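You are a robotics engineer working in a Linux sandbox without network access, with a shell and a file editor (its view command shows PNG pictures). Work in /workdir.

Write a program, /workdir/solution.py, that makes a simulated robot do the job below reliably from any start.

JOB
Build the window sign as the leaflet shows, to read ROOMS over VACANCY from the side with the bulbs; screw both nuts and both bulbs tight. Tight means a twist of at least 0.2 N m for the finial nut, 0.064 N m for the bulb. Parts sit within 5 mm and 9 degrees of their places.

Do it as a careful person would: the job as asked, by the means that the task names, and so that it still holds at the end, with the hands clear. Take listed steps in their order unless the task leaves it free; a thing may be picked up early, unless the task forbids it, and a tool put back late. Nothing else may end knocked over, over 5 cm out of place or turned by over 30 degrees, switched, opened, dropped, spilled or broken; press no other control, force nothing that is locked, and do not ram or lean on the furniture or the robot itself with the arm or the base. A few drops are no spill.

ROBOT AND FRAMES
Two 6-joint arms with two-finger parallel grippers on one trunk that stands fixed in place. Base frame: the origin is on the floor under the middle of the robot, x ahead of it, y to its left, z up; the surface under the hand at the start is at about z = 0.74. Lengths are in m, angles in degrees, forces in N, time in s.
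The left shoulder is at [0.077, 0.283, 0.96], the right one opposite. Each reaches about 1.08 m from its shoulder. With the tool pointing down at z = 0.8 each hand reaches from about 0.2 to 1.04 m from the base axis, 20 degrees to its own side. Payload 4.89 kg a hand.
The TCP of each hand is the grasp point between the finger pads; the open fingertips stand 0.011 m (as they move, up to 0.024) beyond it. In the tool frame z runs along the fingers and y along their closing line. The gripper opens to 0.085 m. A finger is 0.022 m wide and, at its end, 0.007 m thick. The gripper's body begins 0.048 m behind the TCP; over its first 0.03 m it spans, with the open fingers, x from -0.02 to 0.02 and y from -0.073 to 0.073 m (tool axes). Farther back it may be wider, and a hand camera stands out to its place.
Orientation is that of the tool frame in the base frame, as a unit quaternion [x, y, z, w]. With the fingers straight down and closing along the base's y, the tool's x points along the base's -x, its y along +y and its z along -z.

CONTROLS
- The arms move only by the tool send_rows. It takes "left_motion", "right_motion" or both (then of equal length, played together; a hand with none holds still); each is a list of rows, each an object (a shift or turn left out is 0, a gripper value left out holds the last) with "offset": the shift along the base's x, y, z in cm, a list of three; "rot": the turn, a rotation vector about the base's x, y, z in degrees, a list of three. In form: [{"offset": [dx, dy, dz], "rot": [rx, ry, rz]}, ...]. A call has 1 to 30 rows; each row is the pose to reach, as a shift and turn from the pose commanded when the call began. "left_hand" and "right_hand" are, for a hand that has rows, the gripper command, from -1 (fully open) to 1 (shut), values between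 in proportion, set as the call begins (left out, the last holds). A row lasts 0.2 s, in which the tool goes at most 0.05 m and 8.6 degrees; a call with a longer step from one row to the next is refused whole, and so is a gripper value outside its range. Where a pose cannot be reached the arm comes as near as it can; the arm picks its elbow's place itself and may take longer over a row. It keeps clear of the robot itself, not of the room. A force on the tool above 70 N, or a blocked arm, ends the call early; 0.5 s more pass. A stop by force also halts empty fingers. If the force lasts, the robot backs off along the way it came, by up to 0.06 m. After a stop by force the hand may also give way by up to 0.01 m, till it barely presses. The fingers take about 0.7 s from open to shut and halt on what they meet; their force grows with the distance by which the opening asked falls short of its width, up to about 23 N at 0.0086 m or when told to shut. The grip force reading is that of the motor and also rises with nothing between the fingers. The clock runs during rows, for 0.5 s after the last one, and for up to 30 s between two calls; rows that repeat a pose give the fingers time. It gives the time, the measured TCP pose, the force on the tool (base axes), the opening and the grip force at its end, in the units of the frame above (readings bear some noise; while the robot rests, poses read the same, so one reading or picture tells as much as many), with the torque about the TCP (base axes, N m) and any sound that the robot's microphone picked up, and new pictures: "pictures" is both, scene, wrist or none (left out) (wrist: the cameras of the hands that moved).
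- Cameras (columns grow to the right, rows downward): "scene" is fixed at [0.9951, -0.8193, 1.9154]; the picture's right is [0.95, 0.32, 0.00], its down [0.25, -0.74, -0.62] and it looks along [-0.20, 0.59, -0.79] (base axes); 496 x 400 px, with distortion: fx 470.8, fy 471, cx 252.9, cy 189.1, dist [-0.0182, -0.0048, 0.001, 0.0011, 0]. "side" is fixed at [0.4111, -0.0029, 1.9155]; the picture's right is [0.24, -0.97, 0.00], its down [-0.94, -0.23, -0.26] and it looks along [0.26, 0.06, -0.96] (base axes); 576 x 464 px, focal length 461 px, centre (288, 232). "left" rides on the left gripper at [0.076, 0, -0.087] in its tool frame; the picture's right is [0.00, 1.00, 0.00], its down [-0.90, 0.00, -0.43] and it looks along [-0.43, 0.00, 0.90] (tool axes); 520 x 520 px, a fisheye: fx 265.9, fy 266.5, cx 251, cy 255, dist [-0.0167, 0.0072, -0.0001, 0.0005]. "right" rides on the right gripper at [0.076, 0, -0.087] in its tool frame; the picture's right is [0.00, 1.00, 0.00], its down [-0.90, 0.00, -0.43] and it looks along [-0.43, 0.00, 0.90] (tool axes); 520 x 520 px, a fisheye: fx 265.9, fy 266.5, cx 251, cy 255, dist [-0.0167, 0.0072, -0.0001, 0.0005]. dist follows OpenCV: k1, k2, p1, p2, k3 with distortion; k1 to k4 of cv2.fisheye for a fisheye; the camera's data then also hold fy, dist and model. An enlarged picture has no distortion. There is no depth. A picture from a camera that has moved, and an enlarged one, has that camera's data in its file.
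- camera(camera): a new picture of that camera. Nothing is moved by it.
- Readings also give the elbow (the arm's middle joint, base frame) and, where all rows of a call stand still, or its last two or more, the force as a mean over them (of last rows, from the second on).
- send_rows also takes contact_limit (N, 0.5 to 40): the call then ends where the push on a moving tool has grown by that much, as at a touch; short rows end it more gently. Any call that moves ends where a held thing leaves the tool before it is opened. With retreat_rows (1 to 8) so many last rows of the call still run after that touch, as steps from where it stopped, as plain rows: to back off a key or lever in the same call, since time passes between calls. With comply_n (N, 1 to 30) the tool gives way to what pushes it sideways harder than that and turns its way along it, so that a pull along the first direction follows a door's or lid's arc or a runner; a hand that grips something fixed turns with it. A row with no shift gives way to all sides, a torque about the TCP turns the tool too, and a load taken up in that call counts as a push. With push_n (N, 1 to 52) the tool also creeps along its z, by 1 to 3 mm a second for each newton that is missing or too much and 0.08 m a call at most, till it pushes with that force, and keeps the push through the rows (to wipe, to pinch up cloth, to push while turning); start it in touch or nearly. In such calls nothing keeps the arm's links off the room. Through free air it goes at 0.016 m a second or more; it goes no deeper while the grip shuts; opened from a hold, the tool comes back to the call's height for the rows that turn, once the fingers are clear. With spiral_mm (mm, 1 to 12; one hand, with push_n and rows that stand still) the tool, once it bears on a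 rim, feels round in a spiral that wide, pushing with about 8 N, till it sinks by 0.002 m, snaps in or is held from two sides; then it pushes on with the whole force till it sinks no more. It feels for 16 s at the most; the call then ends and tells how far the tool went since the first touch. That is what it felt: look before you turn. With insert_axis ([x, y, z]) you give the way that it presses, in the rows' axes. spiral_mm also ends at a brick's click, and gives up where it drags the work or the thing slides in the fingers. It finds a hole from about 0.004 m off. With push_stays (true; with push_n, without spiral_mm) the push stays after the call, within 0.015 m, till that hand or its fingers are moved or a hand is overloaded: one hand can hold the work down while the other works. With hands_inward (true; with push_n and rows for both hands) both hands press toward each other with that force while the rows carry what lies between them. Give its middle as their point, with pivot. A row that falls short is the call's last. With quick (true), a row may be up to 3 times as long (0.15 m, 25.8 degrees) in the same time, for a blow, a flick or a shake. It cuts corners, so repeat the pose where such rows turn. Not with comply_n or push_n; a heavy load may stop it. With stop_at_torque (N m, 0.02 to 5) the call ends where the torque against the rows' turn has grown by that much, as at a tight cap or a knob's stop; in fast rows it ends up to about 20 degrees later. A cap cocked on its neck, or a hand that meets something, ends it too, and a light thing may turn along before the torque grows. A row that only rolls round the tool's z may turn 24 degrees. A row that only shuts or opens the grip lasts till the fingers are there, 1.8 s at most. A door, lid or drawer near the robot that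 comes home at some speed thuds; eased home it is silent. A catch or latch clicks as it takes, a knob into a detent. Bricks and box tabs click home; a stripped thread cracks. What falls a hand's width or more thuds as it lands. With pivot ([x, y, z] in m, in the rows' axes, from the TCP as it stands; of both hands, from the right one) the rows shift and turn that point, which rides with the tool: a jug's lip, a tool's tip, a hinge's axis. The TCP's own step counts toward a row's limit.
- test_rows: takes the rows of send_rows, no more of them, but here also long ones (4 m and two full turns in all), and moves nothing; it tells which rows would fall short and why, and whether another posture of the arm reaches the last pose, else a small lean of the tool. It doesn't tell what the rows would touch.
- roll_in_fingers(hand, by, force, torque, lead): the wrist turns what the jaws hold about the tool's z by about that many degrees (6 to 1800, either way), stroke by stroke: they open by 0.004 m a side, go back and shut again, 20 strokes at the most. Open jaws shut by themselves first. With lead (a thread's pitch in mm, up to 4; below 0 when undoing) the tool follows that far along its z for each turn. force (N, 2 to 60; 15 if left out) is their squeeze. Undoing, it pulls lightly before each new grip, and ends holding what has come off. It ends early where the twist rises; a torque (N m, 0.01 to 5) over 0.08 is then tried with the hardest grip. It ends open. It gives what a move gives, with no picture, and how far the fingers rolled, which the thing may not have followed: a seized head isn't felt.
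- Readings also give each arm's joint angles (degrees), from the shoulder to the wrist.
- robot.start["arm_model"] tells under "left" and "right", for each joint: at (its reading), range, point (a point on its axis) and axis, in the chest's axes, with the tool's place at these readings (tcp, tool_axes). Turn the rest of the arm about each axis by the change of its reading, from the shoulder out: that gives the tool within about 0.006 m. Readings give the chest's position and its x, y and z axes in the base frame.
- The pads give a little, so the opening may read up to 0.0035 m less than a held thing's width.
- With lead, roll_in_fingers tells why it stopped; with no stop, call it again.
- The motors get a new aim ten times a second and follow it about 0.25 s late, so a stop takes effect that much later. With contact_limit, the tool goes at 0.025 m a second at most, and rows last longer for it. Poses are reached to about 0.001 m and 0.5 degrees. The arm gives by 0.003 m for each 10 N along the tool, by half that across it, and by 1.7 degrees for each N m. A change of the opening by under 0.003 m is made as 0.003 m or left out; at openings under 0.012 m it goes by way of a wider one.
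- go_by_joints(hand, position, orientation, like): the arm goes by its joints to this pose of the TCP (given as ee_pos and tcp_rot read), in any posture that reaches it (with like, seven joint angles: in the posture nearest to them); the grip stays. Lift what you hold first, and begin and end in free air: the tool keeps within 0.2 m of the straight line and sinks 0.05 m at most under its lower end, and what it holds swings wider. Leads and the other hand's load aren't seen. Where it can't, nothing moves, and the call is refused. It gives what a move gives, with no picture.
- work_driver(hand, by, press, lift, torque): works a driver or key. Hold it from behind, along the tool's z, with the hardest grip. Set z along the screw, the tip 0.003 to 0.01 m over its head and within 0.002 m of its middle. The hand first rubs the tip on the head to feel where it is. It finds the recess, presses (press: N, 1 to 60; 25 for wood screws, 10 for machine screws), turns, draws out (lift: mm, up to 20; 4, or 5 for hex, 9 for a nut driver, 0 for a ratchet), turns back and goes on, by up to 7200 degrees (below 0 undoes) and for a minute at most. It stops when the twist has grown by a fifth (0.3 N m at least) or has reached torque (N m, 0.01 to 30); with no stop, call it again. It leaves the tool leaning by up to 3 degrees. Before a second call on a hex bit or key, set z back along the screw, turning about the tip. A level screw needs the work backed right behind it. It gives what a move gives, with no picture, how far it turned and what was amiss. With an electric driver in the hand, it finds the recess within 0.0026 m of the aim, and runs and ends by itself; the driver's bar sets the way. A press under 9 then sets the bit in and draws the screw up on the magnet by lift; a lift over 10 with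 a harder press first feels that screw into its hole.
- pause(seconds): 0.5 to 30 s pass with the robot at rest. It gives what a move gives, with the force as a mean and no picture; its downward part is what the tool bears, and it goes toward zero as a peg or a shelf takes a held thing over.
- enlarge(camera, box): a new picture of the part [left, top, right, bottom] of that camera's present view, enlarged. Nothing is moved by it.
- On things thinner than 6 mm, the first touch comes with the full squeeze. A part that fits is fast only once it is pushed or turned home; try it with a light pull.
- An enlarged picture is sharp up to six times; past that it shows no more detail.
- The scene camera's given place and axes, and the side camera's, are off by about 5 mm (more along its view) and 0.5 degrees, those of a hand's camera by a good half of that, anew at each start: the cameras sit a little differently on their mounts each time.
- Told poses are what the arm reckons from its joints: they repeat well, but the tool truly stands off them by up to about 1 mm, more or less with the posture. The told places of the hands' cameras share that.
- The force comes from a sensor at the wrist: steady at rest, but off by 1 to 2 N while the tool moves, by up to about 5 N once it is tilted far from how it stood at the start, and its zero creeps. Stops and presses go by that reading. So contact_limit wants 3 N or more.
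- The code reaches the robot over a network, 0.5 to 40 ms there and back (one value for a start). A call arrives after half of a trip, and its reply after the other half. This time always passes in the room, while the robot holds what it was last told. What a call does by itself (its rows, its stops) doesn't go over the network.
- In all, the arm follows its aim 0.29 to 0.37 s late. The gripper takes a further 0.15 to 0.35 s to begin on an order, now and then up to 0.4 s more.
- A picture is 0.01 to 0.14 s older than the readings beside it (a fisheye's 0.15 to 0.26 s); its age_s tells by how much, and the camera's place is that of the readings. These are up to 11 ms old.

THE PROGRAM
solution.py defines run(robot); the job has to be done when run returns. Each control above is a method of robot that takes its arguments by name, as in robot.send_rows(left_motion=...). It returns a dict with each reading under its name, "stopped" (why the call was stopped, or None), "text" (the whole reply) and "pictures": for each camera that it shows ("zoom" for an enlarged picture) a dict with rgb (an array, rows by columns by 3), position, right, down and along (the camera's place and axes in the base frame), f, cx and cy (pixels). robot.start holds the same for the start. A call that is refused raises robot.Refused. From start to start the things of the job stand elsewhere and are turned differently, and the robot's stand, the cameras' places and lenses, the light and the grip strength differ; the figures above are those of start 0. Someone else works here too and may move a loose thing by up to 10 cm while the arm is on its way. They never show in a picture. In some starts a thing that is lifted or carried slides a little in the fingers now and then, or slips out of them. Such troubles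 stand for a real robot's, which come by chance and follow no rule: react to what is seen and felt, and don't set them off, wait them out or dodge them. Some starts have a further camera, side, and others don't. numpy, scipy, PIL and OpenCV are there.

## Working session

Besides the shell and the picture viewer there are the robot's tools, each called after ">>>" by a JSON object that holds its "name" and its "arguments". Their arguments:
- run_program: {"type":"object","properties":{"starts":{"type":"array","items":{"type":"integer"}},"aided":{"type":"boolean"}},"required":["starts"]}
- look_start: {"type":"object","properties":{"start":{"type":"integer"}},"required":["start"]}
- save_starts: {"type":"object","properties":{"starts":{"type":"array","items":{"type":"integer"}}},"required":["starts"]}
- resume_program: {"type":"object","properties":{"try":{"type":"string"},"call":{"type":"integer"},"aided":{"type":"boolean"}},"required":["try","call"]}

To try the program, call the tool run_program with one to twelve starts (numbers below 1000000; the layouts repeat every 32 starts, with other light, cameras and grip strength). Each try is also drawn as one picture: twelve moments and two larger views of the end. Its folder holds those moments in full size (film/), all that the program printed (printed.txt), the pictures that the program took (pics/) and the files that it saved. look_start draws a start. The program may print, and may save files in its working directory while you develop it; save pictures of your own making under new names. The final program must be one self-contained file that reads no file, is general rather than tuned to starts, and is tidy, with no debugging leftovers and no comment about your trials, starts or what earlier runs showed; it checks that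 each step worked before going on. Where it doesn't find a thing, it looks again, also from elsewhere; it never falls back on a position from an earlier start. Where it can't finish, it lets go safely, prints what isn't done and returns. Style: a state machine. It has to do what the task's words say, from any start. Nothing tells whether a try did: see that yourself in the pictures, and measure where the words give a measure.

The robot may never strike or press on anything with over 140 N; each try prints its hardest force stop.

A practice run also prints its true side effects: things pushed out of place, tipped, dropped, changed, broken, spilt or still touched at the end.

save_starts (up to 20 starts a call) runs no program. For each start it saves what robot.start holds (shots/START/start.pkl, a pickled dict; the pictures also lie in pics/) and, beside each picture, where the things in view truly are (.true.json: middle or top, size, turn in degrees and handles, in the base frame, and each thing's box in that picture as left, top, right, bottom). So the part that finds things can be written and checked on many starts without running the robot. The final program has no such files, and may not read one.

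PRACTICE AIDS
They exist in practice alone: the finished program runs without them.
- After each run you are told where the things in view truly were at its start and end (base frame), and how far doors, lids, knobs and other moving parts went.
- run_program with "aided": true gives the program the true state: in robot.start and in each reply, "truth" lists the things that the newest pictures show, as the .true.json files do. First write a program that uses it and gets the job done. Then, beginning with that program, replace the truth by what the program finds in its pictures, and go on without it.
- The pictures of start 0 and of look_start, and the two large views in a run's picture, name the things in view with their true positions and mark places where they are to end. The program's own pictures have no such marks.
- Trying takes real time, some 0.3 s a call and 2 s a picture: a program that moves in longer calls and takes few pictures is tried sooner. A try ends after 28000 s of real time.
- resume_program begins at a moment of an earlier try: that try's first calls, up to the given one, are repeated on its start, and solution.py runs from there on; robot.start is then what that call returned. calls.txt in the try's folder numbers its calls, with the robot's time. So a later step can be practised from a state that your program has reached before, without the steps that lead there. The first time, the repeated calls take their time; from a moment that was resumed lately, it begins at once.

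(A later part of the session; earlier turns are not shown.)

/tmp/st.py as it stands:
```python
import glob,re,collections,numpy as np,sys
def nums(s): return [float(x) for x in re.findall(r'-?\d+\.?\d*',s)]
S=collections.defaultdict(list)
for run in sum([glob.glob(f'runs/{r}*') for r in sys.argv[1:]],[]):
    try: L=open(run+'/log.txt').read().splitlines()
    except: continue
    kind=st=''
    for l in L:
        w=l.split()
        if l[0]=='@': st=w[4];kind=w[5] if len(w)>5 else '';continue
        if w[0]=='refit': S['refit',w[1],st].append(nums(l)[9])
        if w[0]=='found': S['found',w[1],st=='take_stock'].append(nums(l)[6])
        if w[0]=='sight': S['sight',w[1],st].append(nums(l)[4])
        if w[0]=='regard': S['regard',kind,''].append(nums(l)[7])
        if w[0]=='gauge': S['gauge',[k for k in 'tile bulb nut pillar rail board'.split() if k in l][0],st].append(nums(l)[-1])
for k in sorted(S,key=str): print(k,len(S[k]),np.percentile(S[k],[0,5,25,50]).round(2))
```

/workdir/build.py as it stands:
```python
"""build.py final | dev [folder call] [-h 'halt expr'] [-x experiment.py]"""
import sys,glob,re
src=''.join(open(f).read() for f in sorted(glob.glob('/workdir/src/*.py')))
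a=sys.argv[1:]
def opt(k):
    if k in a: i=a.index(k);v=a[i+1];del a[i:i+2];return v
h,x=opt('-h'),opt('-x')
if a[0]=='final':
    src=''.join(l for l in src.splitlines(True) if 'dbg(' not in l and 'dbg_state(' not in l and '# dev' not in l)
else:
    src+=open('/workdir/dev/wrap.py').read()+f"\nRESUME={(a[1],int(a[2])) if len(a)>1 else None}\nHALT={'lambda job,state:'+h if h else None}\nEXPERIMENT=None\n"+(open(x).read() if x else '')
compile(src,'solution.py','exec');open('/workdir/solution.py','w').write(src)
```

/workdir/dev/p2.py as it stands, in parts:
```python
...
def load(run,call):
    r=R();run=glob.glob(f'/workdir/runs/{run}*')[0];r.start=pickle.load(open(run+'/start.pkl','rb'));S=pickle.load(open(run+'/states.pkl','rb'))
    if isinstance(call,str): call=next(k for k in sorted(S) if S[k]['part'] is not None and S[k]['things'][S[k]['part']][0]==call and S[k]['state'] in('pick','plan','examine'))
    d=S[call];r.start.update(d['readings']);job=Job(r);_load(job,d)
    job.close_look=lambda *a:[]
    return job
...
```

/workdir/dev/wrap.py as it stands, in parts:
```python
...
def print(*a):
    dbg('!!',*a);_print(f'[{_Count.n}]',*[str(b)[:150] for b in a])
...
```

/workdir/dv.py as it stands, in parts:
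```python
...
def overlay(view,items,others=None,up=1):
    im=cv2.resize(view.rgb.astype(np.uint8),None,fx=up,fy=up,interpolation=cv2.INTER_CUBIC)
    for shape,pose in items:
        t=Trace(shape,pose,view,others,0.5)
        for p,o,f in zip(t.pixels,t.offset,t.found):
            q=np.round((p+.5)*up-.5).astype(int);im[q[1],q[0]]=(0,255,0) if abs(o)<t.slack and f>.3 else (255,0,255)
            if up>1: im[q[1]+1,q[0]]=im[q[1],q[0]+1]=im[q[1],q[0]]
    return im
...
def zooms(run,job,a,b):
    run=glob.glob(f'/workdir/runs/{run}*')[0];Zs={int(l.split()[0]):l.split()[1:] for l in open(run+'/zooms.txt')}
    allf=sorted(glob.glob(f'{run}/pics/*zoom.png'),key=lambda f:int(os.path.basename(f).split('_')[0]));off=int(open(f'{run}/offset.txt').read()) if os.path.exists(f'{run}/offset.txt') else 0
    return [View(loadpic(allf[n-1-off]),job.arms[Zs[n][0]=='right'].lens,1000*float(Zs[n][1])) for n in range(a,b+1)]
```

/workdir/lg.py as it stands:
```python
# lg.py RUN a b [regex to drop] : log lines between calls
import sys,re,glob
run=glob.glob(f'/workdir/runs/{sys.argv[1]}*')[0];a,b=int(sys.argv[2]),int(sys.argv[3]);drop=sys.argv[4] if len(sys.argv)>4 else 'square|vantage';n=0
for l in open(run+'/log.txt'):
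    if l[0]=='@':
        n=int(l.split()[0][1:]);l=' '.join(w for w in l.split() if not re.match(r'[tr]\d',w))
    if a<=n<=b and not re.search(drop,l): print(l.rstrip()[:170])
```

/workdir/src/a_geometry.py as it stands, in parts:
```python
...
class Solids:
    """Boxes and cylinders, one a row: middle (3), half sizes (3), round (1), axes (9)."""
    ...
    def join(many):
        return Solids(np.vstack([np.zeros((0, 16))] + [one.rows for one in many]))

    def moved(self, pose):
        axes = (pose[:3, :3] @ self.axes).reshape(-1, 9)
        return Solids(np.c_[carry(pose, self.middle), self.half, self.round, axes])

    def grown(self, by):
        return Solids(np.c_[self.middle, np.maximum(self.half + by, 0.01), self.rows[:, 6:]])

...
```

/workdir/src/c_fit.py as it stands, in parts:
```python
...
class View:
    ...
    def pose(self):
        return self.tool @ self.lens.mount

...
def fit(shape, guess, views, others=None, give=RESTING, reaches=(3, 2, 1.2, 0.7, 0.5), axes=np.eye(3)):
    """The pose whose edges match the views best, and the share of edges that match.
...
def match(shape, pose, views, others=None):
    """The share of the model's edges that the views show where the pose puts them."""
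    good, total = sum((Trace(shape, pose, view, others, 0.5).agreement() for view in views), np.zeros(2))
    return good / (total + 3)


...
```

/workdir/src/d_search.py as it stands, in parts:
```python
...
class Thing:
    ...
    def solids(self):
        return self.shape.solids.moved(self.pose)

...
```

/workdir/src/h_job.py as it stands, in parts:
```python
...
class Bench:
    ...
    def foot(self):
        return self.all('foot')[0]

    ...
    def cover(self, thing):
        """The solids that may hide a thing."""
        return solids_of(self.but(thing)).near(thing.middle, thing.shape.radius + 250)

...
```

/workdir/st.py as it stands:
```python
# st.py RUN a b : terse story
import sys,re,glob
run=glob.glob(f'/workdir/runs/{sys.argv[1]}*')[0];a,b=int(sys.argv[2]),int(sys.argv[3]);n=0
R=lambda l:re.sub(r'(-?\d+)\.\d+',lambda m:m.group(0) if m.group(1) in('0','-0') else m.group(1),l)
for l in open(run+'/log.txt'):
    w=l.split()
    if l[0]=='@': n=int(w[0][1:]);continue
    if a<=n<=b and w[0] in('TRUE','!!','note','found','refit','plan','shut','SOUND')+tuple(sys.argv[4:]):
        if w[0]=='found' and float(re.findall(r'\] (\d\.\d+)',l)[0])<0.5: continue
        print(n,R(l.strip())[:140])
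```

```bash
cd /workdir && sed -i 's/^SEED=3;/SEED=4;/' dev/drop.py && python build.py dev -h "_Count.n>1500" -x dev/drop.py
```

```text
(no output)
```

>>> {"name": "run_program", "arguments": {"starts": [160,162,164,167,169,170,173,174], "aided": true}}

```text
start 160: the program ran to its end; ended at 2326 s after 982 calls; force stops 0; side effects: sign nut was dropped, not set down; sign rail was dropped, not set down; sign board was dropped, not set down; picture: runs/036_start160/film.png
truly, at the start (base frame, m): sign foot middle [0.77, 0.009, 0.803], turned -91.0 degrees; letter v tile middle [0.889, 0.152, 0.772], turned -180.0 degrees; letter a tile middle [0.652, 0.193, 0.772], turned -178.0 degrees; letter c tile middle [0.547, 0.409, 0.772], turned -43.0 degrees; letter a tile middle [0.898, 0.071, 0.772], turned 47.0 degrees; letter n tile middle [0.694, 0.534, 0.772], turned 112.0 degrees; letter c tile middle [0.691, 0.332, 0.772], turned 15.0 degrees; letter y tile middle [0.893, 0.348, 0.772], turned 38.0 degrees; top rail middle [0.531, -0.043, 0.75], turned -86.0 degrees; rooms board middle [0.846, -0.365, 0.786], turned -71.0 degrees; pillar middle [0.892, 0.019, 0.773], turned -93.0 degrees; pillar middle [0.676, 0.075, 0.773], turned -4.0 degrees; finial nut middle [0.873, -0.076, 0.754], turned 146.0 degrees; bulb middle [0.637, -0.055, 0.752], turned 144.0 degrees; finial nut middle [0.929, -0.144, 0.754], turned 90.0 degrees; bulb middle [0.648, -0.243, 0.752], turned -174.0 degrees
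truly, at the end (base frame, m): sign foot middle [0.77, 0.009, 0.803], turned -91.0 degrees; letter v tile middle [0.793, 0.143, 0.8], turned -91.0 degrees; letter a tile middle [0.79, 0.009, 0.8], turned -92.0 degrees; letter c tile middle [0.787, -0.082, 0.8], turned -92.0 degrees; letter a tile middle [0.792, 0.099, 0.8], turned -92.0 degrees; letter n tile middle [0.788, -0.037, 0.8], turned -91.0 degrees; letter c tile middle [0.791, 0.054, 0.8], turned -91.0 degrees; letter y tile middle [0.786, -0.127, 0.8], turned -91.0 degrees; top rail middle [0.79, 0.009, 0.844], turned -92.0 degrees; rooms board middle [0.79, 0.009, 0.883], turned -92.0 degrees; pillar middle [0.786, -0.173, 0.801], turned 55.0 degrees; pillar middle [0.795, 0.189, 0.801], turned -39.0 degrees; finial nut middle [0.786, -0.174, 0.876], turned 53.0 degrees; bulb middle [0.743, 0.191, 0.801], turned 110.0 degrees; finial nut middle [0.795, 0.19, 0.876], turned 84.0 degrees; bulb middle [0.734, -0.173, 0.801], turned 109.0 degrees
[75] approach: dropped (injected)
[181] approach: dropped (injected)
[426] approach: dropped (injected)
[435] inspect: the tile A does not sit
[571] approach: dropped (injected)
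[580] inspect: the right pillar does not sit
[728] approach: dropped (injected)
[826] approach: dropped (injected)
[836] inspect: the right nut does not sit
[935] approach: dropped (injected)
[982] The sign is built.
real 2447 calls 982 pics 334

start 162: the program ran to its end; ended at 2328 s after 1047 calls; force stops 0; side effects: none; picture: runs/036_start162/film.png
truly, at the start (base frame, m): sign foot middle [0.66, -0.083, 0.803], turned 88.0 degrees; letter v tile middle [0.662, 0.315, 0.772], turned -166.0 degrees; letter a tile middle [0.766, 0.026, 0.772], turned 108.0 degrees; letter c tile middle [0.835, 0.299, 0.772], turned -176.0 degrees; letter a tile middle [0.87, 0.013, 0.772], turned 160.0 degrees; letter n tile middle [0.498, 0.331, 0.772], turned 7.0 degrees; letter c tile middle [0.499, 0.265, 0.772], turned -70.0 degrees; letter y tile middle [0.778, 0.159, 0.772], turned -1.0 degrees; top rail middle [0.541, -0.051, 0.75], turned -92.0 degrees; rooms board middle [0.814, -0.398, 0.786], turned -97.0 degrees; pillar middle [0.482, -0.26, 0.773], turned 117.0 degrees; pillar middle [0.598, -0.326, 0.773], turned -147.0 degrees; finial nut middle [0.478, -0.069, 0.754], turned 41.0 degrees; bulb middle [0.479, -0.425, 0.752], turned -136.0 degrees; finial nut middle [0.885, -0.127, 0.754], turned 71.0 degrees; bulb middle [0.54, -0.364, 0.752], turned 8.0 degrees
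truly, at the end (base frame, m): sign foot middle [0.66, -0.082, 0.803], turned 88.0 degrees; letter v tile middle [0.636, -0.217, 0.8], turned 88.0 degrees; letter a tile middle [0.638, -0.172, 0.8], turned 88.0 degrees; letter c tile middle [0.639, -0.127, 0.8], turned 88.0 degrees; letter a tile middle [0.641, -0.082, 0.8], turned 88.0 degrees; letter n tile middle [0.642, -0.037, 0.8], turned -92.0 degrees; letter c tile middle [0.644, 0.008, 0.8], turned 88.0 degrees; letter y tile middle [0.646, 0.053, 0.8], turned 88.0 degrees; top rail middle [0.639, -0.082, 0.844], turned -92.0 degrees; rooms board middle [0.64, -0.083, 0.883], turned 88.0 degrees; pillar middle [0.646, 0.1, 0.801], turned 164.0 degrees; pillar middle [0.634, -0.264, 0.801], turned -76.0 degrees; finial nut middle [0.646, 0.1, 0.876], turned 41.0 degrees; bulb middle [0.686, -0.265, 0.801], turned -65.0 degrees; finial nut middle [0.634, -0.264, 0.876], turned 134.0 degrees; bulb middle [0.698, 0.098, 0.801], turned 163.0 degrees
[132] approach: dropped (injected)
[142] inspect: the right bulb does not sit
[204] approach: dropped (injected)
[237] pick: stopped in row 3 (right hand): the held thing left the tool; the commanded pose is now the measured one
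[273] approach: stopped in row 5 (right hand): the held thing left the tool; the commanded pose is now the measured one
[485] approach: dropped (injected)
[687] approach: dropped (injected)
[696] inspect: the left pillar does not sit
[773] approach: dropped (injected)
[887] approach: dropped (injected)
[959] approach: dropped (injected)
[1047] The sign is built.
real 2578 calls 1047 pics 349

start 164: the program ran to its end; ended at 4307 s after 1468 calls; force stops 0; side effects: sign nut was dropped, not set down; sign rail was dropped, not set down; sign board was dropped, not set down; picture: runs/036_start164/film.png
truly, at the start (base frame, m): sign foot middle [0.771, 0.01, 0.803], turned -90.0 degrees; letter v tile middle [0.878, 0.211, 0.772], turned 12.0 degrees; letter a tile middle [0.53, 0.308, 0.772], turned 162.0 degrees; letter c tile middle [0.671, 0.134, 0.772], turned 18.0 degrees; letter a tile middle [0.706, 0.524, 0.772], turned -18.0 degrees; letter n tile middle [0.627, 0.555, 0.772], turned -26.0 degrees; letter c tile middle [0.908, 0.441, 0.772], turned 163.0 degrees; letter y tile middle [0.603, 0.156, 0.772], turned -179.0 degrees; top rail middle [0.533, 0.049, 0.75], turned -87.0 degrees; rooms board middle [0.868, -0.347, 0.786], turned -104.0 degrees; pillar middle [0.524, -0.422, 0.773], turned 174.0 degrees; pillar middle [0.569, -0.252, 0.773], turned 135.0 degrees; finial nut middle [0.63, -0.301, 0.754], turned -46.0 degrees; bulb middle [0.712, -0.563, 0.752], turned 50.0 degrees; finial nut middle [0.578, -0.314, 0.754], turned 104.0 degrees; bulb middle [0.774, -0.287, 0.752], turned 148.0 degrees
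truly, at the end (base frame, m): sign foot middle [0.77, 0.01, 0.803], turned -90.0 degrees; letter v tile middle [0.79, 0.145, 0.8], turned -90.0 degrees; letter a tile middle [0.79, 0.011, 0.8], turned -90.0 degrees; letter c tile middle [0.789, -0.08, 0.8], turned -91.0 degrees; letter a tile middle [0.79, 0.1, 0.8], turned -90.0 degrees; letter n tile middle [0.789, -0.035, 0.8], turned -90.0 degrees; letter c tile middle [0.789, 0.056, 0.8], turned -91.0 degrees; letter y tile middle [0.789, -0.125, 0.8], turned -90.0 degrees; top rail middle [0.791, 0.011, 0.844], turned -90.0 degrees; rooms board middle [0.791, 0.011, 0.883], turned -90.0 degrees; pillar middle [0.789, -0.171, 0.801], turned -120.0 degrees; pillar middle [0.792, 0.192, 0.801], turned -56.0 degrees; finial nut middle [0.789, -0.172, 0.876], turned -52.0 degrees; bulb middle [0.737, -0.171, 0.801], turned 110.0 degrees; finial nut middle [0.792, 0.192, 0.876], turned 58.0 degrees; bulb middle [0.74, 0.193, 0.801], turned 36.0 degrees
[105] approach: dropped (injected)
[202] approach: dropped (injected)
[270] approach: dropped (injected)
[279] inspect: the tile Y does not sit
[517] approach: dropped (injected)
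[587] approach: dropped (injected)
[696] approach: dropped (injected)
[824] approach: dropped (injected)
[1468] The sign is built.
real 4878 calls 1468 pics 481

start 167: the program ran to its end; ended at 2116 s after 959 calls; force stops 0; side effects: sign rail was dropped, not set down; sign board was dropped, not set down; sign nut was dropped, not set down; picture: runs/036_start167/film.png
truly, at the start (base frame, m): sign foot middle [0.822, -0.061, 0.803], turned -90.0 degrees; letter v tile middle [0.922, -0.039, 0.772], turned -52.0 degrees; letter a tile middle [0.942, 0.147, 0.772], turned 92.0 degrees; letter c tile middle [0.941, 0.255, 0.772], turned -2.0 degrees; letter a tile middle [1.018, 0.216, 0.772], turned 127.0 degrees; letter n tile middle [0.581, 0.276, 0.772], turned 34.0 degrees; letter c tile middle [0.705, 0.142, 0.772], turned 23.0 degrees; letter y tile middle [0.606, 0.458, 0.772], turned 104.0 degrees; top rail middle [0.609, -0.094, 0.75], turned -92.0 degrees; rooms board middle [0.839, -0.411, 0.786], turned -76.0 degrees; pillar middle [0.942, -0.327, 0.773], turned -117.0 degrees; pillar middle [0.937, -0.256, 0.773], turned -82.0 degrees; finial nut middle [0.71, -0.028, 0.754], turned -149.0 degrees; bulb middle [0.685, -0.506, 0.752], turned -173.0 degrees; finial nut middle [0.93, -0.197, 0.754], turned 18.0 degrees; bulb middle [0.674, -0.231, 0.752], turned -170.0 degrees
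truly, at the end (base frame, m): sign foot middle [0.822, -0.061, 0.803], turned -90.0 degrees; letter v tile middle [0.841, 0.074, 0.8], turned -90.0 degrees; letter a tile middle [0.841, 0.028, 0.8], turned -90.0 degrees; letter c tile middle [0.841, -0.152, 0.8], turned -90.0 degrees; letter a tile middle [0.841, -0.062, 0.8], turned -90.0 degrees; letter n tile middle [0.841, -0.106, 0.8], turned -90.0 degrees; letter c tile middle [0.841, -0.016, 0.8], turned -90.0 degrees; letter y tile middle [0.841, -0.197, 0.8], turned -90.0 degrees; top rail middle [0.842, -0.062, 0.844], turned -90.0 degrees; rooms board middle [0.843, -0.062, 0.883], turned -90.0 degrees; pillar middle [0.842, -0.244, 0.801], turned -3.0 degrees; pillar middle [0.842, 0.12, 0.801], turned 86.0 degrees; finial nut middle [0.842, -0.243, 0.876], turned -8.0 degrees; bulb middle [0.79, -0.243, 0.801], turned 123.0 degrees; finial nut middle [0.842, 0.121, 0.876], turned -40.0 degrees; bulb middle [0.79, 0.121, 0.801], turned 48.0 degrees
[76] approach: dropped (injected)
[251] approach: dropped (injected)
[385] approach: dropped (injected)
[589] approach: dropped (injected)
[675] approach: dropped (injected)
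[745] approach: dropped (injected)
[913] approach: dropped (injected)
[959] The sign is built.
real 2224 calls 959 pics 318

start 169: the program ran to its end; ended at 2296 s after 1203 calls; force stops 0; side effects: sign board was dropped, not set down; sign nut was dropped, not set down; sign rail was dropped, not set down; picture: runs/036_start169/film.png
truly, at the start (base frame, m): sign foot middle [0.692, 0.009, 0.803], turned -94.0 degrees; letter v tile middle [0.805, 0.101, 0.772], turned -24.0 degrees; letter a tile middle [0.794, 0.204, 0.772], turned -79.0 degrees; letter c tile middle [0.507, 0.542, 0.772], turned -143.0 degrees; letter a tile middle [0.464, 0.288, 0.772], turned 135.0 degrees; letter n tile middle [0.584, 0.05, 0.772], turned 168.0 degrees; letter c tile middle [0.485, 0.439, 0.772], turned -67.0 degrees; letter y tile middle [0.595, 0.495, 0.772], turned 75.0 degrees; top rail middle [0.511, -0.073, 0.75], turned -96.0 degrees; rooms board middle [0.857, -0.341, 0.786], turned -80.0 degrees; pillar middle [0.51, -0.343, 0.773], turned -52.0 degrees; pillar middle [0.691, -0.415, 0.773], turned 70.0 degrees; finial nut middle [0.681, -0.252, 0.754], turned 50.0 degrees; bulb middle [0.558, -0.518, 0.752], turned -85.0 degrees; finial nut middle [0.496, -0.457, 0.754], turned 134.0 degrees; bulb middle [0.639, -0.504, 0.752], turned -106.0 degrees
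truly, at the end (base frame, m): sign foot middle [0.692, 0.009, 0.803], turned -94.0 degrees; letter v tile middle [0.72, 0.142, 0.8], turned -94.0 degrees; letter a tile middle [0.71, 0.008, 0.8], turned -94.0 degrees; letter c tile middle [0.714, 0.053, 0.8], turned -94.0 degrees; letter a tile middle [0.718, 0.098, 0.8], turned -94.0 degrees; letter n tile middle [0.708, -0.037, 0.8], turned -94.0 degrees; letter c tile middle [0.704, -0.082, 0.8], turned -94.0 degrees; letter y tile middle [0.701, -0.127, 0.8], turned -94.0 degrees; top rail middle [0.711, 0.008, 0.844], turned -94.0 degrees; rooms board middle [0.711, 0.008, 0.883], turned -94.0 degrees; pillar middle [0.699, -0.174, 0.801], turned 0.0 degrees; pillar middle [0.724, 0.189, 0.801], turned -10.0 degrees; finial nut middle [0.724, 0.19, 0.876], turned 96.0 degrees; bulb middle [0.672, 0.193, 0.801], turned -119.0 degrees; finial nut middle [0.699, -0.174, 0.876], turned -133.0 degrees; bulb middle [0.647, -0.17, 0.801], turned -75.0 degrees
[104] approach: dropped (injected)
[206] approach: dropped (injected)
[375] approach: dropped (injected)
[384] inspect: the tile C does not sit
[535] approach: dropped (injected)
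[686] insert: the pillar does not go into its seat
[778] insert: the foot is not where it was
[830] insert: the foot is not where it was
[921] approach: dropped (injected)
[990] approach: dropped (injected)
[1082] approach: dropped (injected)
[1163] inspect: the board does not sit
[1203] The sign is built.
real 2093 calls 1203 pics 403

start 170: the program ran to its end; ended at 3426 s after 1498 calls; force stops 0; side effects: sign rail was dropped, not set down; sign board was dropped, not set down; picture: runs/036_start170/film.png
truly, at the start (base frame, m): sign foot middle [0.899, -0.121, 0.803], turned -92.0 degrees; letter v tile middle [0.941, 0.216, 0.772], turned -23.0 degrees; letter a tile middle [0.715, -0.103, 0.772], turned -51.0 degrees; letter c tile middle [0.64, 0.119, 0.772], turned 152.0 degrees; letter a tile middle [0.932, 0.16, 0.772], turned 72.0 degrees; letter n tile middle [0.812, 0.329, 0.772], turned 137.0 degrees; letter c tile middle [0.8, 0.122, 0.772], turned -151.0 degrees; letter y tile middle [0.806, 0.255, 0.772], turned -76.0 degrees; top rail middle [0.657, -0.12, 0.75], turned -89.0 degrees; rooms board middle [0.869, -0.473, 0.786], turned -97.0 degrees; pillar middle [0.695, -0.44, 0.773], turned 150.0 degrees; pillar middle [0.717, -0.181, 0.773], turned -64.0 degrees; finial nut middle [0.765, -0.466, 0.754], turned -46.0 degrees; bulb middle [0.712, -0.632, 0.752], turned 15.0 degrees; finial nut middle [1.0, -0.377, 0.754], turned -97.0 degrees; bulb middle [0.776, -0.372, 0.752], turned -31.0 degrees
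truly, at the end (base frame, m): sign foot middle [0.843, -0.124, 0.803], turned -93.0 degrees; letter v tile middle [0.869, 0.01, 0.8], turned -93.0 degrees; letter a tile middle [0.863, -0.124, 0.8], turned -93.0 degrees; letter c tile middle [0.865, -0.079, 0.8], turned -93.0 degrees; letter a tile middle [0.868, -0.035, 0.8], turned -93.0 degrees; letter n tile middle [0.861, -0.169, 0.8], turned -93.0 degrees; letter c tile middle [0.857, -0.214, 0.8], turned -93.0 degrees; letter y tile middle [0.855, -0.259, 0.8], turned -93.0 degrees; top rail middle [0.863, -0.125, 0.844], turned 87.0 degrees; rooms board middle [0.863, -0.125, 0.883], turned -93.0 degrees; pillar middle [0.854, -0.306, 0.801], turned 113.0 degrees; pillar middle [0.873, 0.058, 0.801], turned -6.0 degrees; finial nut middle [0.854, -0.306, 0.876], turned -46.0 degrees; bulb middle [0.802, -0.304, 0.801], turned 111.0 degrees; finial nut middle [0.873, 0.058, 0.876], turned -143.0 degrees; bulb middle [0.821, 0.06, 0.801], turned -128.0 degrees
[90] approach: dropped (injected)
[236] approach: dropped (injected)
[261] approach: dropped (injected)
[601] approach: dropped (injected)
[699] approach: dropped (injected)
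[925] approach: dropped (injected)
[995] approach: dropped (injected)
[1167] hand_over: stopped in row 14 (right hand): the held thing left the tool; the commanded pose is now the measured one
[1408] pick: the board is not where it was
[1498] The sign is built.
real 3578 calls 1498 pics 472

start 173: the program ran to its end; ended at 2355 s after 1105 calls; force stops 0; side effects: sign board was dropped, not set down; sign rail was dropped, not set down; sign nut was dropped, not set down; picture: runs/036_start173/film.png
truly, at the start (base frame, m): sign foot middle [0.693, -0.026, 0.803], turned -89.0 degrees; letter v tile middle [0.708, 0.451, 0.772], turned 123.0 degrees; letter a tile middle [0.483, 0.214, 0.772], turned -43.0 degrees; letter c tile middle [0.65, 0.25, 0.772], turned 171.0 degrees; letter a tile middle [0.575, 0.455, 0.772], turned -14.0 degrees; letter n tile middle [0.835, 0.218, 0.772], turned 112.0 degrees; letter c tile middle [0.671, 0.296, 0.772], turned 83.0 degrees; letter y tile middle [0.497, 0.398, 0.772], turned 118.0 degrees; top rail middle [0.538, -0.025, 0.75], turned -109.0 degrees; rooms board middle [0.768, -0.385, 0.786], turned -90.0 degrees; pillar middle [0.827, -0.306, 0.773], turned 137.0 degrees; pillar middle [0.68, -0.267, 0.773], turned -160.0 degrees; finial nut middle [0.814, -0.074, 0.754], turned -38.0 degrees; bulb middle [0.699, -0.324, 0.752], turned 133.0 degrees; finial nut middle [0.624, -0.547, 0.754], turned 69.0 degrees; bulb middle [0.839, -0.375, 0.752], turned -77.0 degrees
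truly, at the end (base frame, m): sign foot middle [0.694, -0.026, 0.803], turned -89.0 degrees; letter v tile middle [0.711, 0.11, 0.8], turned -89.0 degrees; letter a tile middle [0.714, -0.026, 0.8], turned -89.0 degrees; letter c tile middle [0.715, -0.116, 0.8], turned -89.0 degrees; letter a tile middle [0.711, 0.064, 0.8], turned -89.0 degrees; letter n tile middle [0.714, -0.071, 0.8], turned -89.0 degrees; letter c tile middle [0.713, 0.02, 0.8], turned -89.0 degrees; letter y tile middle [0.716, -0.161, 0.8], turned -89.0 degrees; top rail middle [0.714, -0.026, 0.844], turned 91.0 degrees; rooms board middle [0.714, -0.025, 0.883], turned -89.0 degrees; pillar middle [0.71, 0.157, 0.801], turned 175.0 degrees; pillar middle [0.717, -0.208, 0.801], turned -161.0 degrees; finial nut middle [0.711, 0.156, 0.876], turned -114.0 degrees; bulb middle [0.665, -0.209, 0.801], turned 118.0 degrees; finial nut middle [0.717, -0.208, 0.876], turned 103.0 degrees; bulb middle [0.659, 0.155, 0.801], turned -163.0 degrees
[126] approach: dropped (injected)
[265] approach: dropped (injected)
[499] approach: dropped (injected)
[549] pick: the tile is not where it was
[620] set_down: stopped in row 15 (left hand): the held thing left the tool; the commanded pose is now the measured one
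[761] approach: dropped (injected)
[848] approach: dropped (injected)
[994] approach: dropped (injected)
[1055] approach: dropped (injected)
[1105] The sign is built.
real 2409 calls 1105 pics 372

start 174: the program ran to its end; ended at 1874 s after 980 calls; force stops 0; side effects: sign board was dropped, not set down; sign rail was dropped, not set down; sign nut was dropped, not set down; picture: runs/036_start174/film.png
truly, at the start (base frame, m): sign foot middle [0.724, -0.039, 0.803], turned -91.0 degrees; letter v tile middle [0.829, -0.057, 0.772], turned -33.0 degrees; letter a tile middle [0.487, 0.198, 0.772], turned -143.0 degrees; letter c tile middle [0.5, 0.36, 0.772], turned -37.0 degrees; letter a tile middle [0.648, 0.289, 0.772], turned 134.0 degrees; letter n tile middle [0.841, 0.248, 0.772], turned 62.0 degrees; letter c tile middle [0.856, 0.156, 0.772], turned 25.0 degrees; letter y tile middle [0.624, 0.431, 0.772], turned -61.0 degrees; top rail middle [0.546, -0.061, 0.75], turned 81.0 degrees; rooms board middle [0.862, -0.34, 0.786], turned -113.0 degrees; pillar middle [0.535, -0.342, 0.773], turned 74.0 degrees; pillar middle [0.626, -0.113, 0.773], turned 163.0 degrees; finial nut middle [0.591, -0.355, 0.754], turned -109.0 degrees; bulb middle [0.578, -0.532, 0.752], turned 141.0 degrees; finial nut middle [0.748, -0.327, 0.754], turned -149.0 degrees; bulb middle [0.475, -0.424, 0.752], turned -46.0 degrees
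truly, at the end (base frame, m): sign foot middle [0.724, -0.039, 0.803], turned -91.0 degrees; letter v tile middle [0.746, 0.095, 0.8], turned -91.0 degrees; letter a tile middle [0.743, -0.039, 0.8], turned -91.0 degrees; letter c tile middle [0.742, -0.129, 0.8], turned -91.0 degrees; letter a tile middle [0.745, 0.05, 0.8], turned -91.0 degrees; letter n tile middle [0.743, -0.085, 0.8], turned -91.0 degrees; letter c tile middle [0.744, 0.005, 0.8], turned -91.0 degrees; letter y tile middle [0.741, -0.175, 0.8], turned -91.0 degrees; top rail middle [0.743, -0.039, 0.844], turned 89.0 degrees; rooms board middle [0.743, -0.039, 0.883], turned -91.0 degrees; pillar middle [0.74, -0.221, 0.801], turned 154.0 degrees; pillar middle [0.748, 0.143, 0.801], turned 119.0 degrees; finial nut middle [0.741, -0.221, 0.876], turned -106.0 degrees; bulb middle [0.695, 0.144, 0.801], turned 102.0 degrees; finial nut middle [0.747, 0.143, 0.876], turned 147.0 degrees; bulb middle [0.689, -0.22, 0.801], turned -149.0 degrees
[103] approach: dropped (injected)
[205] approach: dropped (injected)
[326] approach: dropped (injected)
[657] approach: dropped (injected)
[726] approach: dropped (injected)
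[814] pick: the nut is not where it was
[841] approach: dropped (injected)
[931] approach: dropped (injected)
[980] The sign is built.
real 1640 calls 980 pics 334
```

```bash
cd /workdir; python st.py 036_start164 820 1468 | grep -v "^[0-9]* \(refit\|found\)" | cut -c1-110 | awk 'NR<14||NR>36' | head -30; echo; python lg.py 036_start169 590 840 'square|vantage|choose|deliver|approach|gone|regard' | cut -c1-150 | head -90
```

```text
821 SOUND (heard: thud)
821 TRUE 823 rooms board [839 -282 755] -105 72
821 note DROP board None [826 -278 967]
821 !! approach: dropped (injected)
847 note plan B None 72
847 note drag [-38 -22 0] 10 right 3 [-0.9 -0.4 3]
876 note plan B None 72
876 note drag [-38 -22 0] 10 right 4 [-1 -0.3 5]
905 note plan B None 72
905 note drag [-38 -22 0] 10 right 4 [-1 -0.7 4]
934 note plan B None 73
934 note drag [-38 -22 0] 10 right 3 [-1 -0.3 2]
963 note plan B None 73
1311 note plan B None 74
1311 note drag [-38 -22 0] 10 right 2 [-0.4 -1 3]
1340 note plan B None 74
1340 note drag [-38 -22 0] 10 right 3 [-1 -1 5]
1368 note plan B None 75
1368 note drag [-38 -22 0] 10 right 2 [-1 -1 4]
1396 note plan B None 90
1396 note drag [-45 -15 0] 10 right 0.11 [-1 -0.9 3]
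1423 note plan B (right,73,False) 90
1423 shut 74 [-1 -1 3] 43
1431 shut 8 [0.8 -1 -4] 44
1468 !! The sign is built.

@594 p204 insert pillar
  sight foot [0.09 0.02 0] -0.05 0.36
  peck 0 [0.26 0.26 -106.26] [0.27 0.3 0.23]
  lowered 98.62 [0.48 -0.03] [0.15 0.31 0.24] [-0.4 1.7 0.9] [-0.18 -0.09 0.07]
  height 98.77
  sight foot [0.02 0.16 -0] -0.02 0.40
@610 p209 insert pillar
  sight foot [-0.04 -0.13 0] -0.01 0.40
  peck 1 [-0.11 0.4 -105.73] [0.13 -0.28 -0.29]
  lowered 97.23 [-0.13 -0.94] [0.04 -0.25 -0.23] [0.1 1.3 0.1] [-0.22 0.03 0.07]
  height 99.15
  sight foot [-0.03 0.28 -0] -0.01 0.39
@626 p214 insert pillar
  sight foot [0.1 -0.21 0] -0.00 0.40
  peck 2 [-0.41 -2.47 -106.42] [-0.12 -0.05 0.18]
  lowered 98.70 [0.24 0.53] [-0.25 -0.03 0.25] [-0.1 1.1 1.4] [-0.11 0 0.07]
  height 98.85
  sight foot [-0.25 0.26 -0] 0.01 0.39
@642 p219 insert pillar
  sight foot [0.05 -0.1 0] -0.01 0.40
  peck 3 [0.41 1.92 -105.78] [0.5 0.29 -0.1]
  lowered 98.03 [0.11 0.05] [0.48 0.25 -0.05] [-1.3 1.5 1.8] [-0.13 -0.18 0]
  height 98.74
  sight foot [0.1 0.1 -0] -0.02 0.38
@658 p224 insert pillar
  sight foot [0 -0.15 0] -0.00 0.39
  peck 4 [2.12 0.41 -105.8] [-0.5 -0.13 -0.08]
  lowered 98.49 [-0.37 0.48] [-0.59 -0.16 -0.06] [-0.5 1.1 1.2] [-0.12 -0.11 0.06]
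  height 98.42
  sight foot [0 0.2 0] -0.00 0.39
@674 p229 insert pillar
  sight foot [0.01 -0.09 0] -0.01 0.40
  peck 5 [-1.86 -0.06 -105.35] [0.44 -0.07 0.05]
  lowered 97.66 [0.24 -0.61] [0.38 -0.11 0.09] [-1.3 1.2 2] [-0.2 -0.15 0.03]
  height 98.70
!! insert: the pillar does not go into its seat
@686 p232 recover pillar
@701 p236 set_down pillar
@710 p238 examine pillar
  refit pillar [691.14 -414.3 772.97] [0.49 -0.18 0.1] [-0 0 0.01] 0.91 T[0.6 0.5 0.1] 78/0
  round 230.73 (231.38,230.23,229.57)
@714 p240 plan pillar
  plan right left pillar 32.61 pick (-13.14,[3.41 14.61 -0]) place [717.13 189 767.45] (-94.47,[14.97 -1.17 0]) [-2.07 0 36.27]
@714 p240 pick pillar
  refit pillar [691.63 -414.48 773.07] [0.08 0.25 0.1] [0 0 -0.01] 0.89 T[0.7 0.8 0.2] 78/0
  shut 20.70 [-1.2 1.4 1] 20.70
  sight foot [-0.16 -0.15 0] 0.00 0.39
@727 p244 insert pillar
  sight foot [0.02 -0.23 0.01] 0.00 0.39
  peck 0 [0.58 -0.28 -105.91] [0.25 0.11 0.02]
  lowered 97.63 [-0.51 0.07] [0.19 0.12 0.1] [-2 1.3 1.5] [-0.2 -0.19 0]
  height 98.61
  sight foot [-0.08 0.35 -0] -0.01 0.38
@743 p249 insert pillar
  sight foot [0.05 -0.28 0] -0.00 0.39
  peck 1 [-0.55 -0.08 -106.57] [-0.01 -0.42 -0.12]
  lowered 98.19 [0.56 -0.23] [-0.12 -0.3 -0.1] [-1.3 1.3 0] [-0.19 -0.16 0.01]
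  height 98.90
  sight foot [-0.17 0.26 -0] 0.01 0.39
@759 p254 insert pillar
  sight foot [0.04 -0.41 0] -0.01 0.40
  peck 2 [0.29 -2.23 -106.19] [-0.22 0.05 0.11]
  lowered 98.33 [-0.43 0.18] [-0.31 0.09 0.1] [-0.5 1.2 1.1] [-0.16 -0.09 0.04]
  height 98.79
  sight foot [0.38 0.5 -0] -0.02 0.37
@775 p259 insert pillar
  sight foot [-0.09 0.01 0] 0.01 0.34
!! insert: the foot is not where it was
@778 p261 recover pillar
  sight foot [-0.28 -0.55 0] 0.02 0.39
@795 p267 insert pillar
  sight foot [0.01 0.05 -0] -0.01 0.39
  peck 3 [0.04 1.97 -105.61] [0.18 -0.26 -0.45]
  lowered 97.56 [-0.08 0.24] [0.09 -0.24 -0.49] [-0.7 0.9 1.1] [-0.16 -0.11 0.02]
  height 98.57
  sight foot [0.01 0.38 -0] -0.00 0.38
@811 p272 insert pillar
  sight foot [0.05 -0.11 0] 0.00 0.40
  peck 4 [1.96 -0.02 -106.32] [0.28 0.14 0.23]
  lowered 98.75 [0.06 -0.27] [0.09 0.17 0.26] [-1.5 0.8 1.6] [-0.13 -0.21 -0.03]
  height 98.65
  sight foot [-0.23 -0.12 0] 0.01 0.39
@827 p277 insert pillar
  sight foot [0.03 -0.1 0] -0.00 0.30
!! insert: the foot is not where it was
@830 p279 recover pillar
```

```bash
cd /workdir && python lg.py 036_start169 515 594 'square|vantage|choose|deliver|regard|peck|lowered|round' | cut -c1-150 | head -50; python lg.py 036_start169 830 880 'square|vantage|choose|deliver|regard|peck|lowered|round' | cut -c1-150 | head -20; ls runs/036_start169/ | grep sight | awk -F'ov' '{n=$2+0; if(n>185&&n<212) printf "%s ", $0}'
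```

```text
@517 p179 examine pillar
  refit pillar [510.17 -342.33 772.96] [0.26 -0.04 0.04] [0 0 0.01] 0.79 T[0.4 0.6 0] -52/0
@522 p181 plan pillar
  plan left left pillar 17.17 pick (-47.86,[0.35 0.08 -0]) place [724.21 188.92 767.28] (-62.74,[0.01 -0 0]) [0 0 40]
@522 p181 pick pillar
  refit pillar [510.37 -342.22 772.88] [-0.61 -0.57 0.14] [-0.35 -0.08 -0.01] 0.91 T[-0.2 0.2 0] -52/0
  shut 19.90 [0.1 -0.3 -0.2] 20.70
@532 p183 approach pillar
  SOUND (heard: thud)
  TRUE 534 pillar [551 -241 773] -50.00 0
  note DROP pillar None [566.95 -200.36 904.91]
!! approach: dropped (injected)
@535 p183 recover pillar
  gone ()
  found pillar [551.37 -240.89 772.93] [0 -0 -0.24] 0.90 T[0.4 0.1 -0.1] -50/0
@547 p187 examine pillar
  refit pillar [551.37 -240.89 772.93] [0.51 -0.14 0.05] [0 0 -0.05] 0.80 T[0.9 -0 -0] -50/0
@552 p189 plan pillar
  plan right right pillar 16.71 pick (6.86,[0 0 -0]) place [699.42 -174.25 767.19] (57.26,[0.01 -0 0]) [0 0 40]
@552 p189 pick pillar
  refit pillar [551.88 -241.03 772.98] [-0.16 0.1 -0.11] [0 0 0.06] 0.93 T[0.7 0.1 -0.1] -50/0
  shut 20.70 [-1.2 1.4 1.1] 20.70
@560 p191 approach pillar
  sight foot [-1.09 1.02 0.06] 0.14 0.88
@564 p193 insert pillar
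  sight foot [-0.38 0.07 0.1] 0.14 0.91
  height 1.02
@574 p196 inspect pillar
  gauge right pillar [0.81 0.24 0.79] [-0.08 -0.12 -0] 0.88
@577 p198 examine pillar
  refit pillar [691.32 -414.21 772.96] [-0.03 -0.25 0.04] [0 0 0.07] 0.78 T[0.3 0.5 -0] 70/0
@581 p200 plan pillar
  plan right left pillar 33.61 pick (-17.79,[4.96 14.36 -0]) place [721.87 190.17 767.44] (-89.66,[15.01 0.09 -0]) [-2.07 0 36.27]
@581 p200 pick pillar
  refit pillar [691.24 -414.3 772.87] [-0.1 -0 0.1] [-0.37 -0.08 0.06] 0.89 T[0.1 0.7 -0] 70/0
  shut 20.70 [-0.9 1 1] 21.00
@589 p202 approach pillar
  sight foot [-5.24 -1.43 0] -0.03 0.35
@594 p204 insert pillar
  sight foot [0.09 0.02 0] -0.05 0.36
  height 98.77
@830 p279 recover pillar
  gone ()
@845 p283 set_down pillar
  gone ((foot,[685 8 803]))
  found foot [691.34 9.53 802.62] [-0 0 -93.9] 0.53 T[-0.7 0.5 -0.4] -94/0
@861 p288 examine pillar
  refit pillar [839 0 773] [0.08 0.04 -0.01] [0 0 -0] 0.91 T[0.1 0 -0] 31/0
@865 p290 plan pillar
  plan left left pillar 17.74 pick (-25.18,[0 0 -0]) place [723.67 189.75 767.22] (-66.40,[0 0 -0]) [0 0 40]
@865 p290 pick pillar
  refit pillar [839.08 0.04 772.99] [-0.04 -0.22 -0.3] [0 -0 -0.01] 0.92 T[0 -0.2 -0.3] 31/0
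  shut 20.70 [-1.4 0.2 -0.4] 20.90
@876 p292 approach pillar
  sight foot [0.98 -0.76 0.02] -0.04 0.84
@880 p294 insert pillar
  sight foot [0.02 -0 0.01] 0.02 0.82
  height 0.77
ov0193sight.jpg ov0195sight.jpg ov0204sight.jpg ov0206sight.jpg ov0209sight.jpg ov0211sight.jpg 
```

```bash
cd /workdir/dev && python lg.py 2>/dev/null; python ../lg.py 036_start169 589 594 xx; cat > t5.py <<'EOF'
from p2 import *
job=load('036_start169',589);v=zooms('036_start169',job,204,204)[0];foot=job.foot
S=pickle.load(open(glob.glob('/workdir/runs/036_start169')[0]+'/states.pkl','rb'));j2=load('036_start169',594);arm=j2.arm
v.hand=Solids.join([v.hand,arm.load.shape.solids.grown(1.5).moved(v.tool@arm.grasp)])
o=job.cover(foot);print(match(foot.shape,foot.pose,[v],o))
p,a=fit(foot.shape,foot.pose,[v],o,(2,2,0.5,0.02,0.02,0.3),(1.5,1,0.7,0.5));print(a,p[:3,3]-foot.pose[:3,3])
ims=[overlay(v,[(foot.shape,q)],o,1) for q in (foot.pose,j2.foot.pose)]
cv2.imwrite('/tmp/a.png',np.hstack(ims)[:,:,::-1]);print(ims[0].shape)
EOF
python t5.py
```

```text
@589 p202 deliver pillar
@589 p202 approach pillar
  vantage [0 0 40]
  regard [0.06 0.04 -0.14] [-0.03 0.02 -0.01] 0.92 0.92 20.70
  sight foot [-5.24 -1.43 0] -0.03 0.35
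@594 p204 insert pillar
  regard [0 -0 -0.01] [0 -0.02 0] 0.92 0.92 20.70
  square 0.23
  regard [-0.06 0.02 0.06] [0.01 0.01 0] 0.89 0.89 20.70
  sight foot [0.09 0.02 0] -0.05 0.36
  peck 0 [0.26 0.26 -106.26] [0.27 0.3 0.23]
  lowered 98.62 [0.48 -0.03] [0.15 0.31 0.24] [-0.4 1.7 0.9] [-0.18 -0.09 0.07]
  regard [0.03 -0.02 -0.04] [0.06 -0.16 0.02] 0.92 0.92 20.70
  height 98.77
0.08020393267872768
0.2408260781214015 [ 1.08 -0.02  0.  ]
(520, 520, 3)
```

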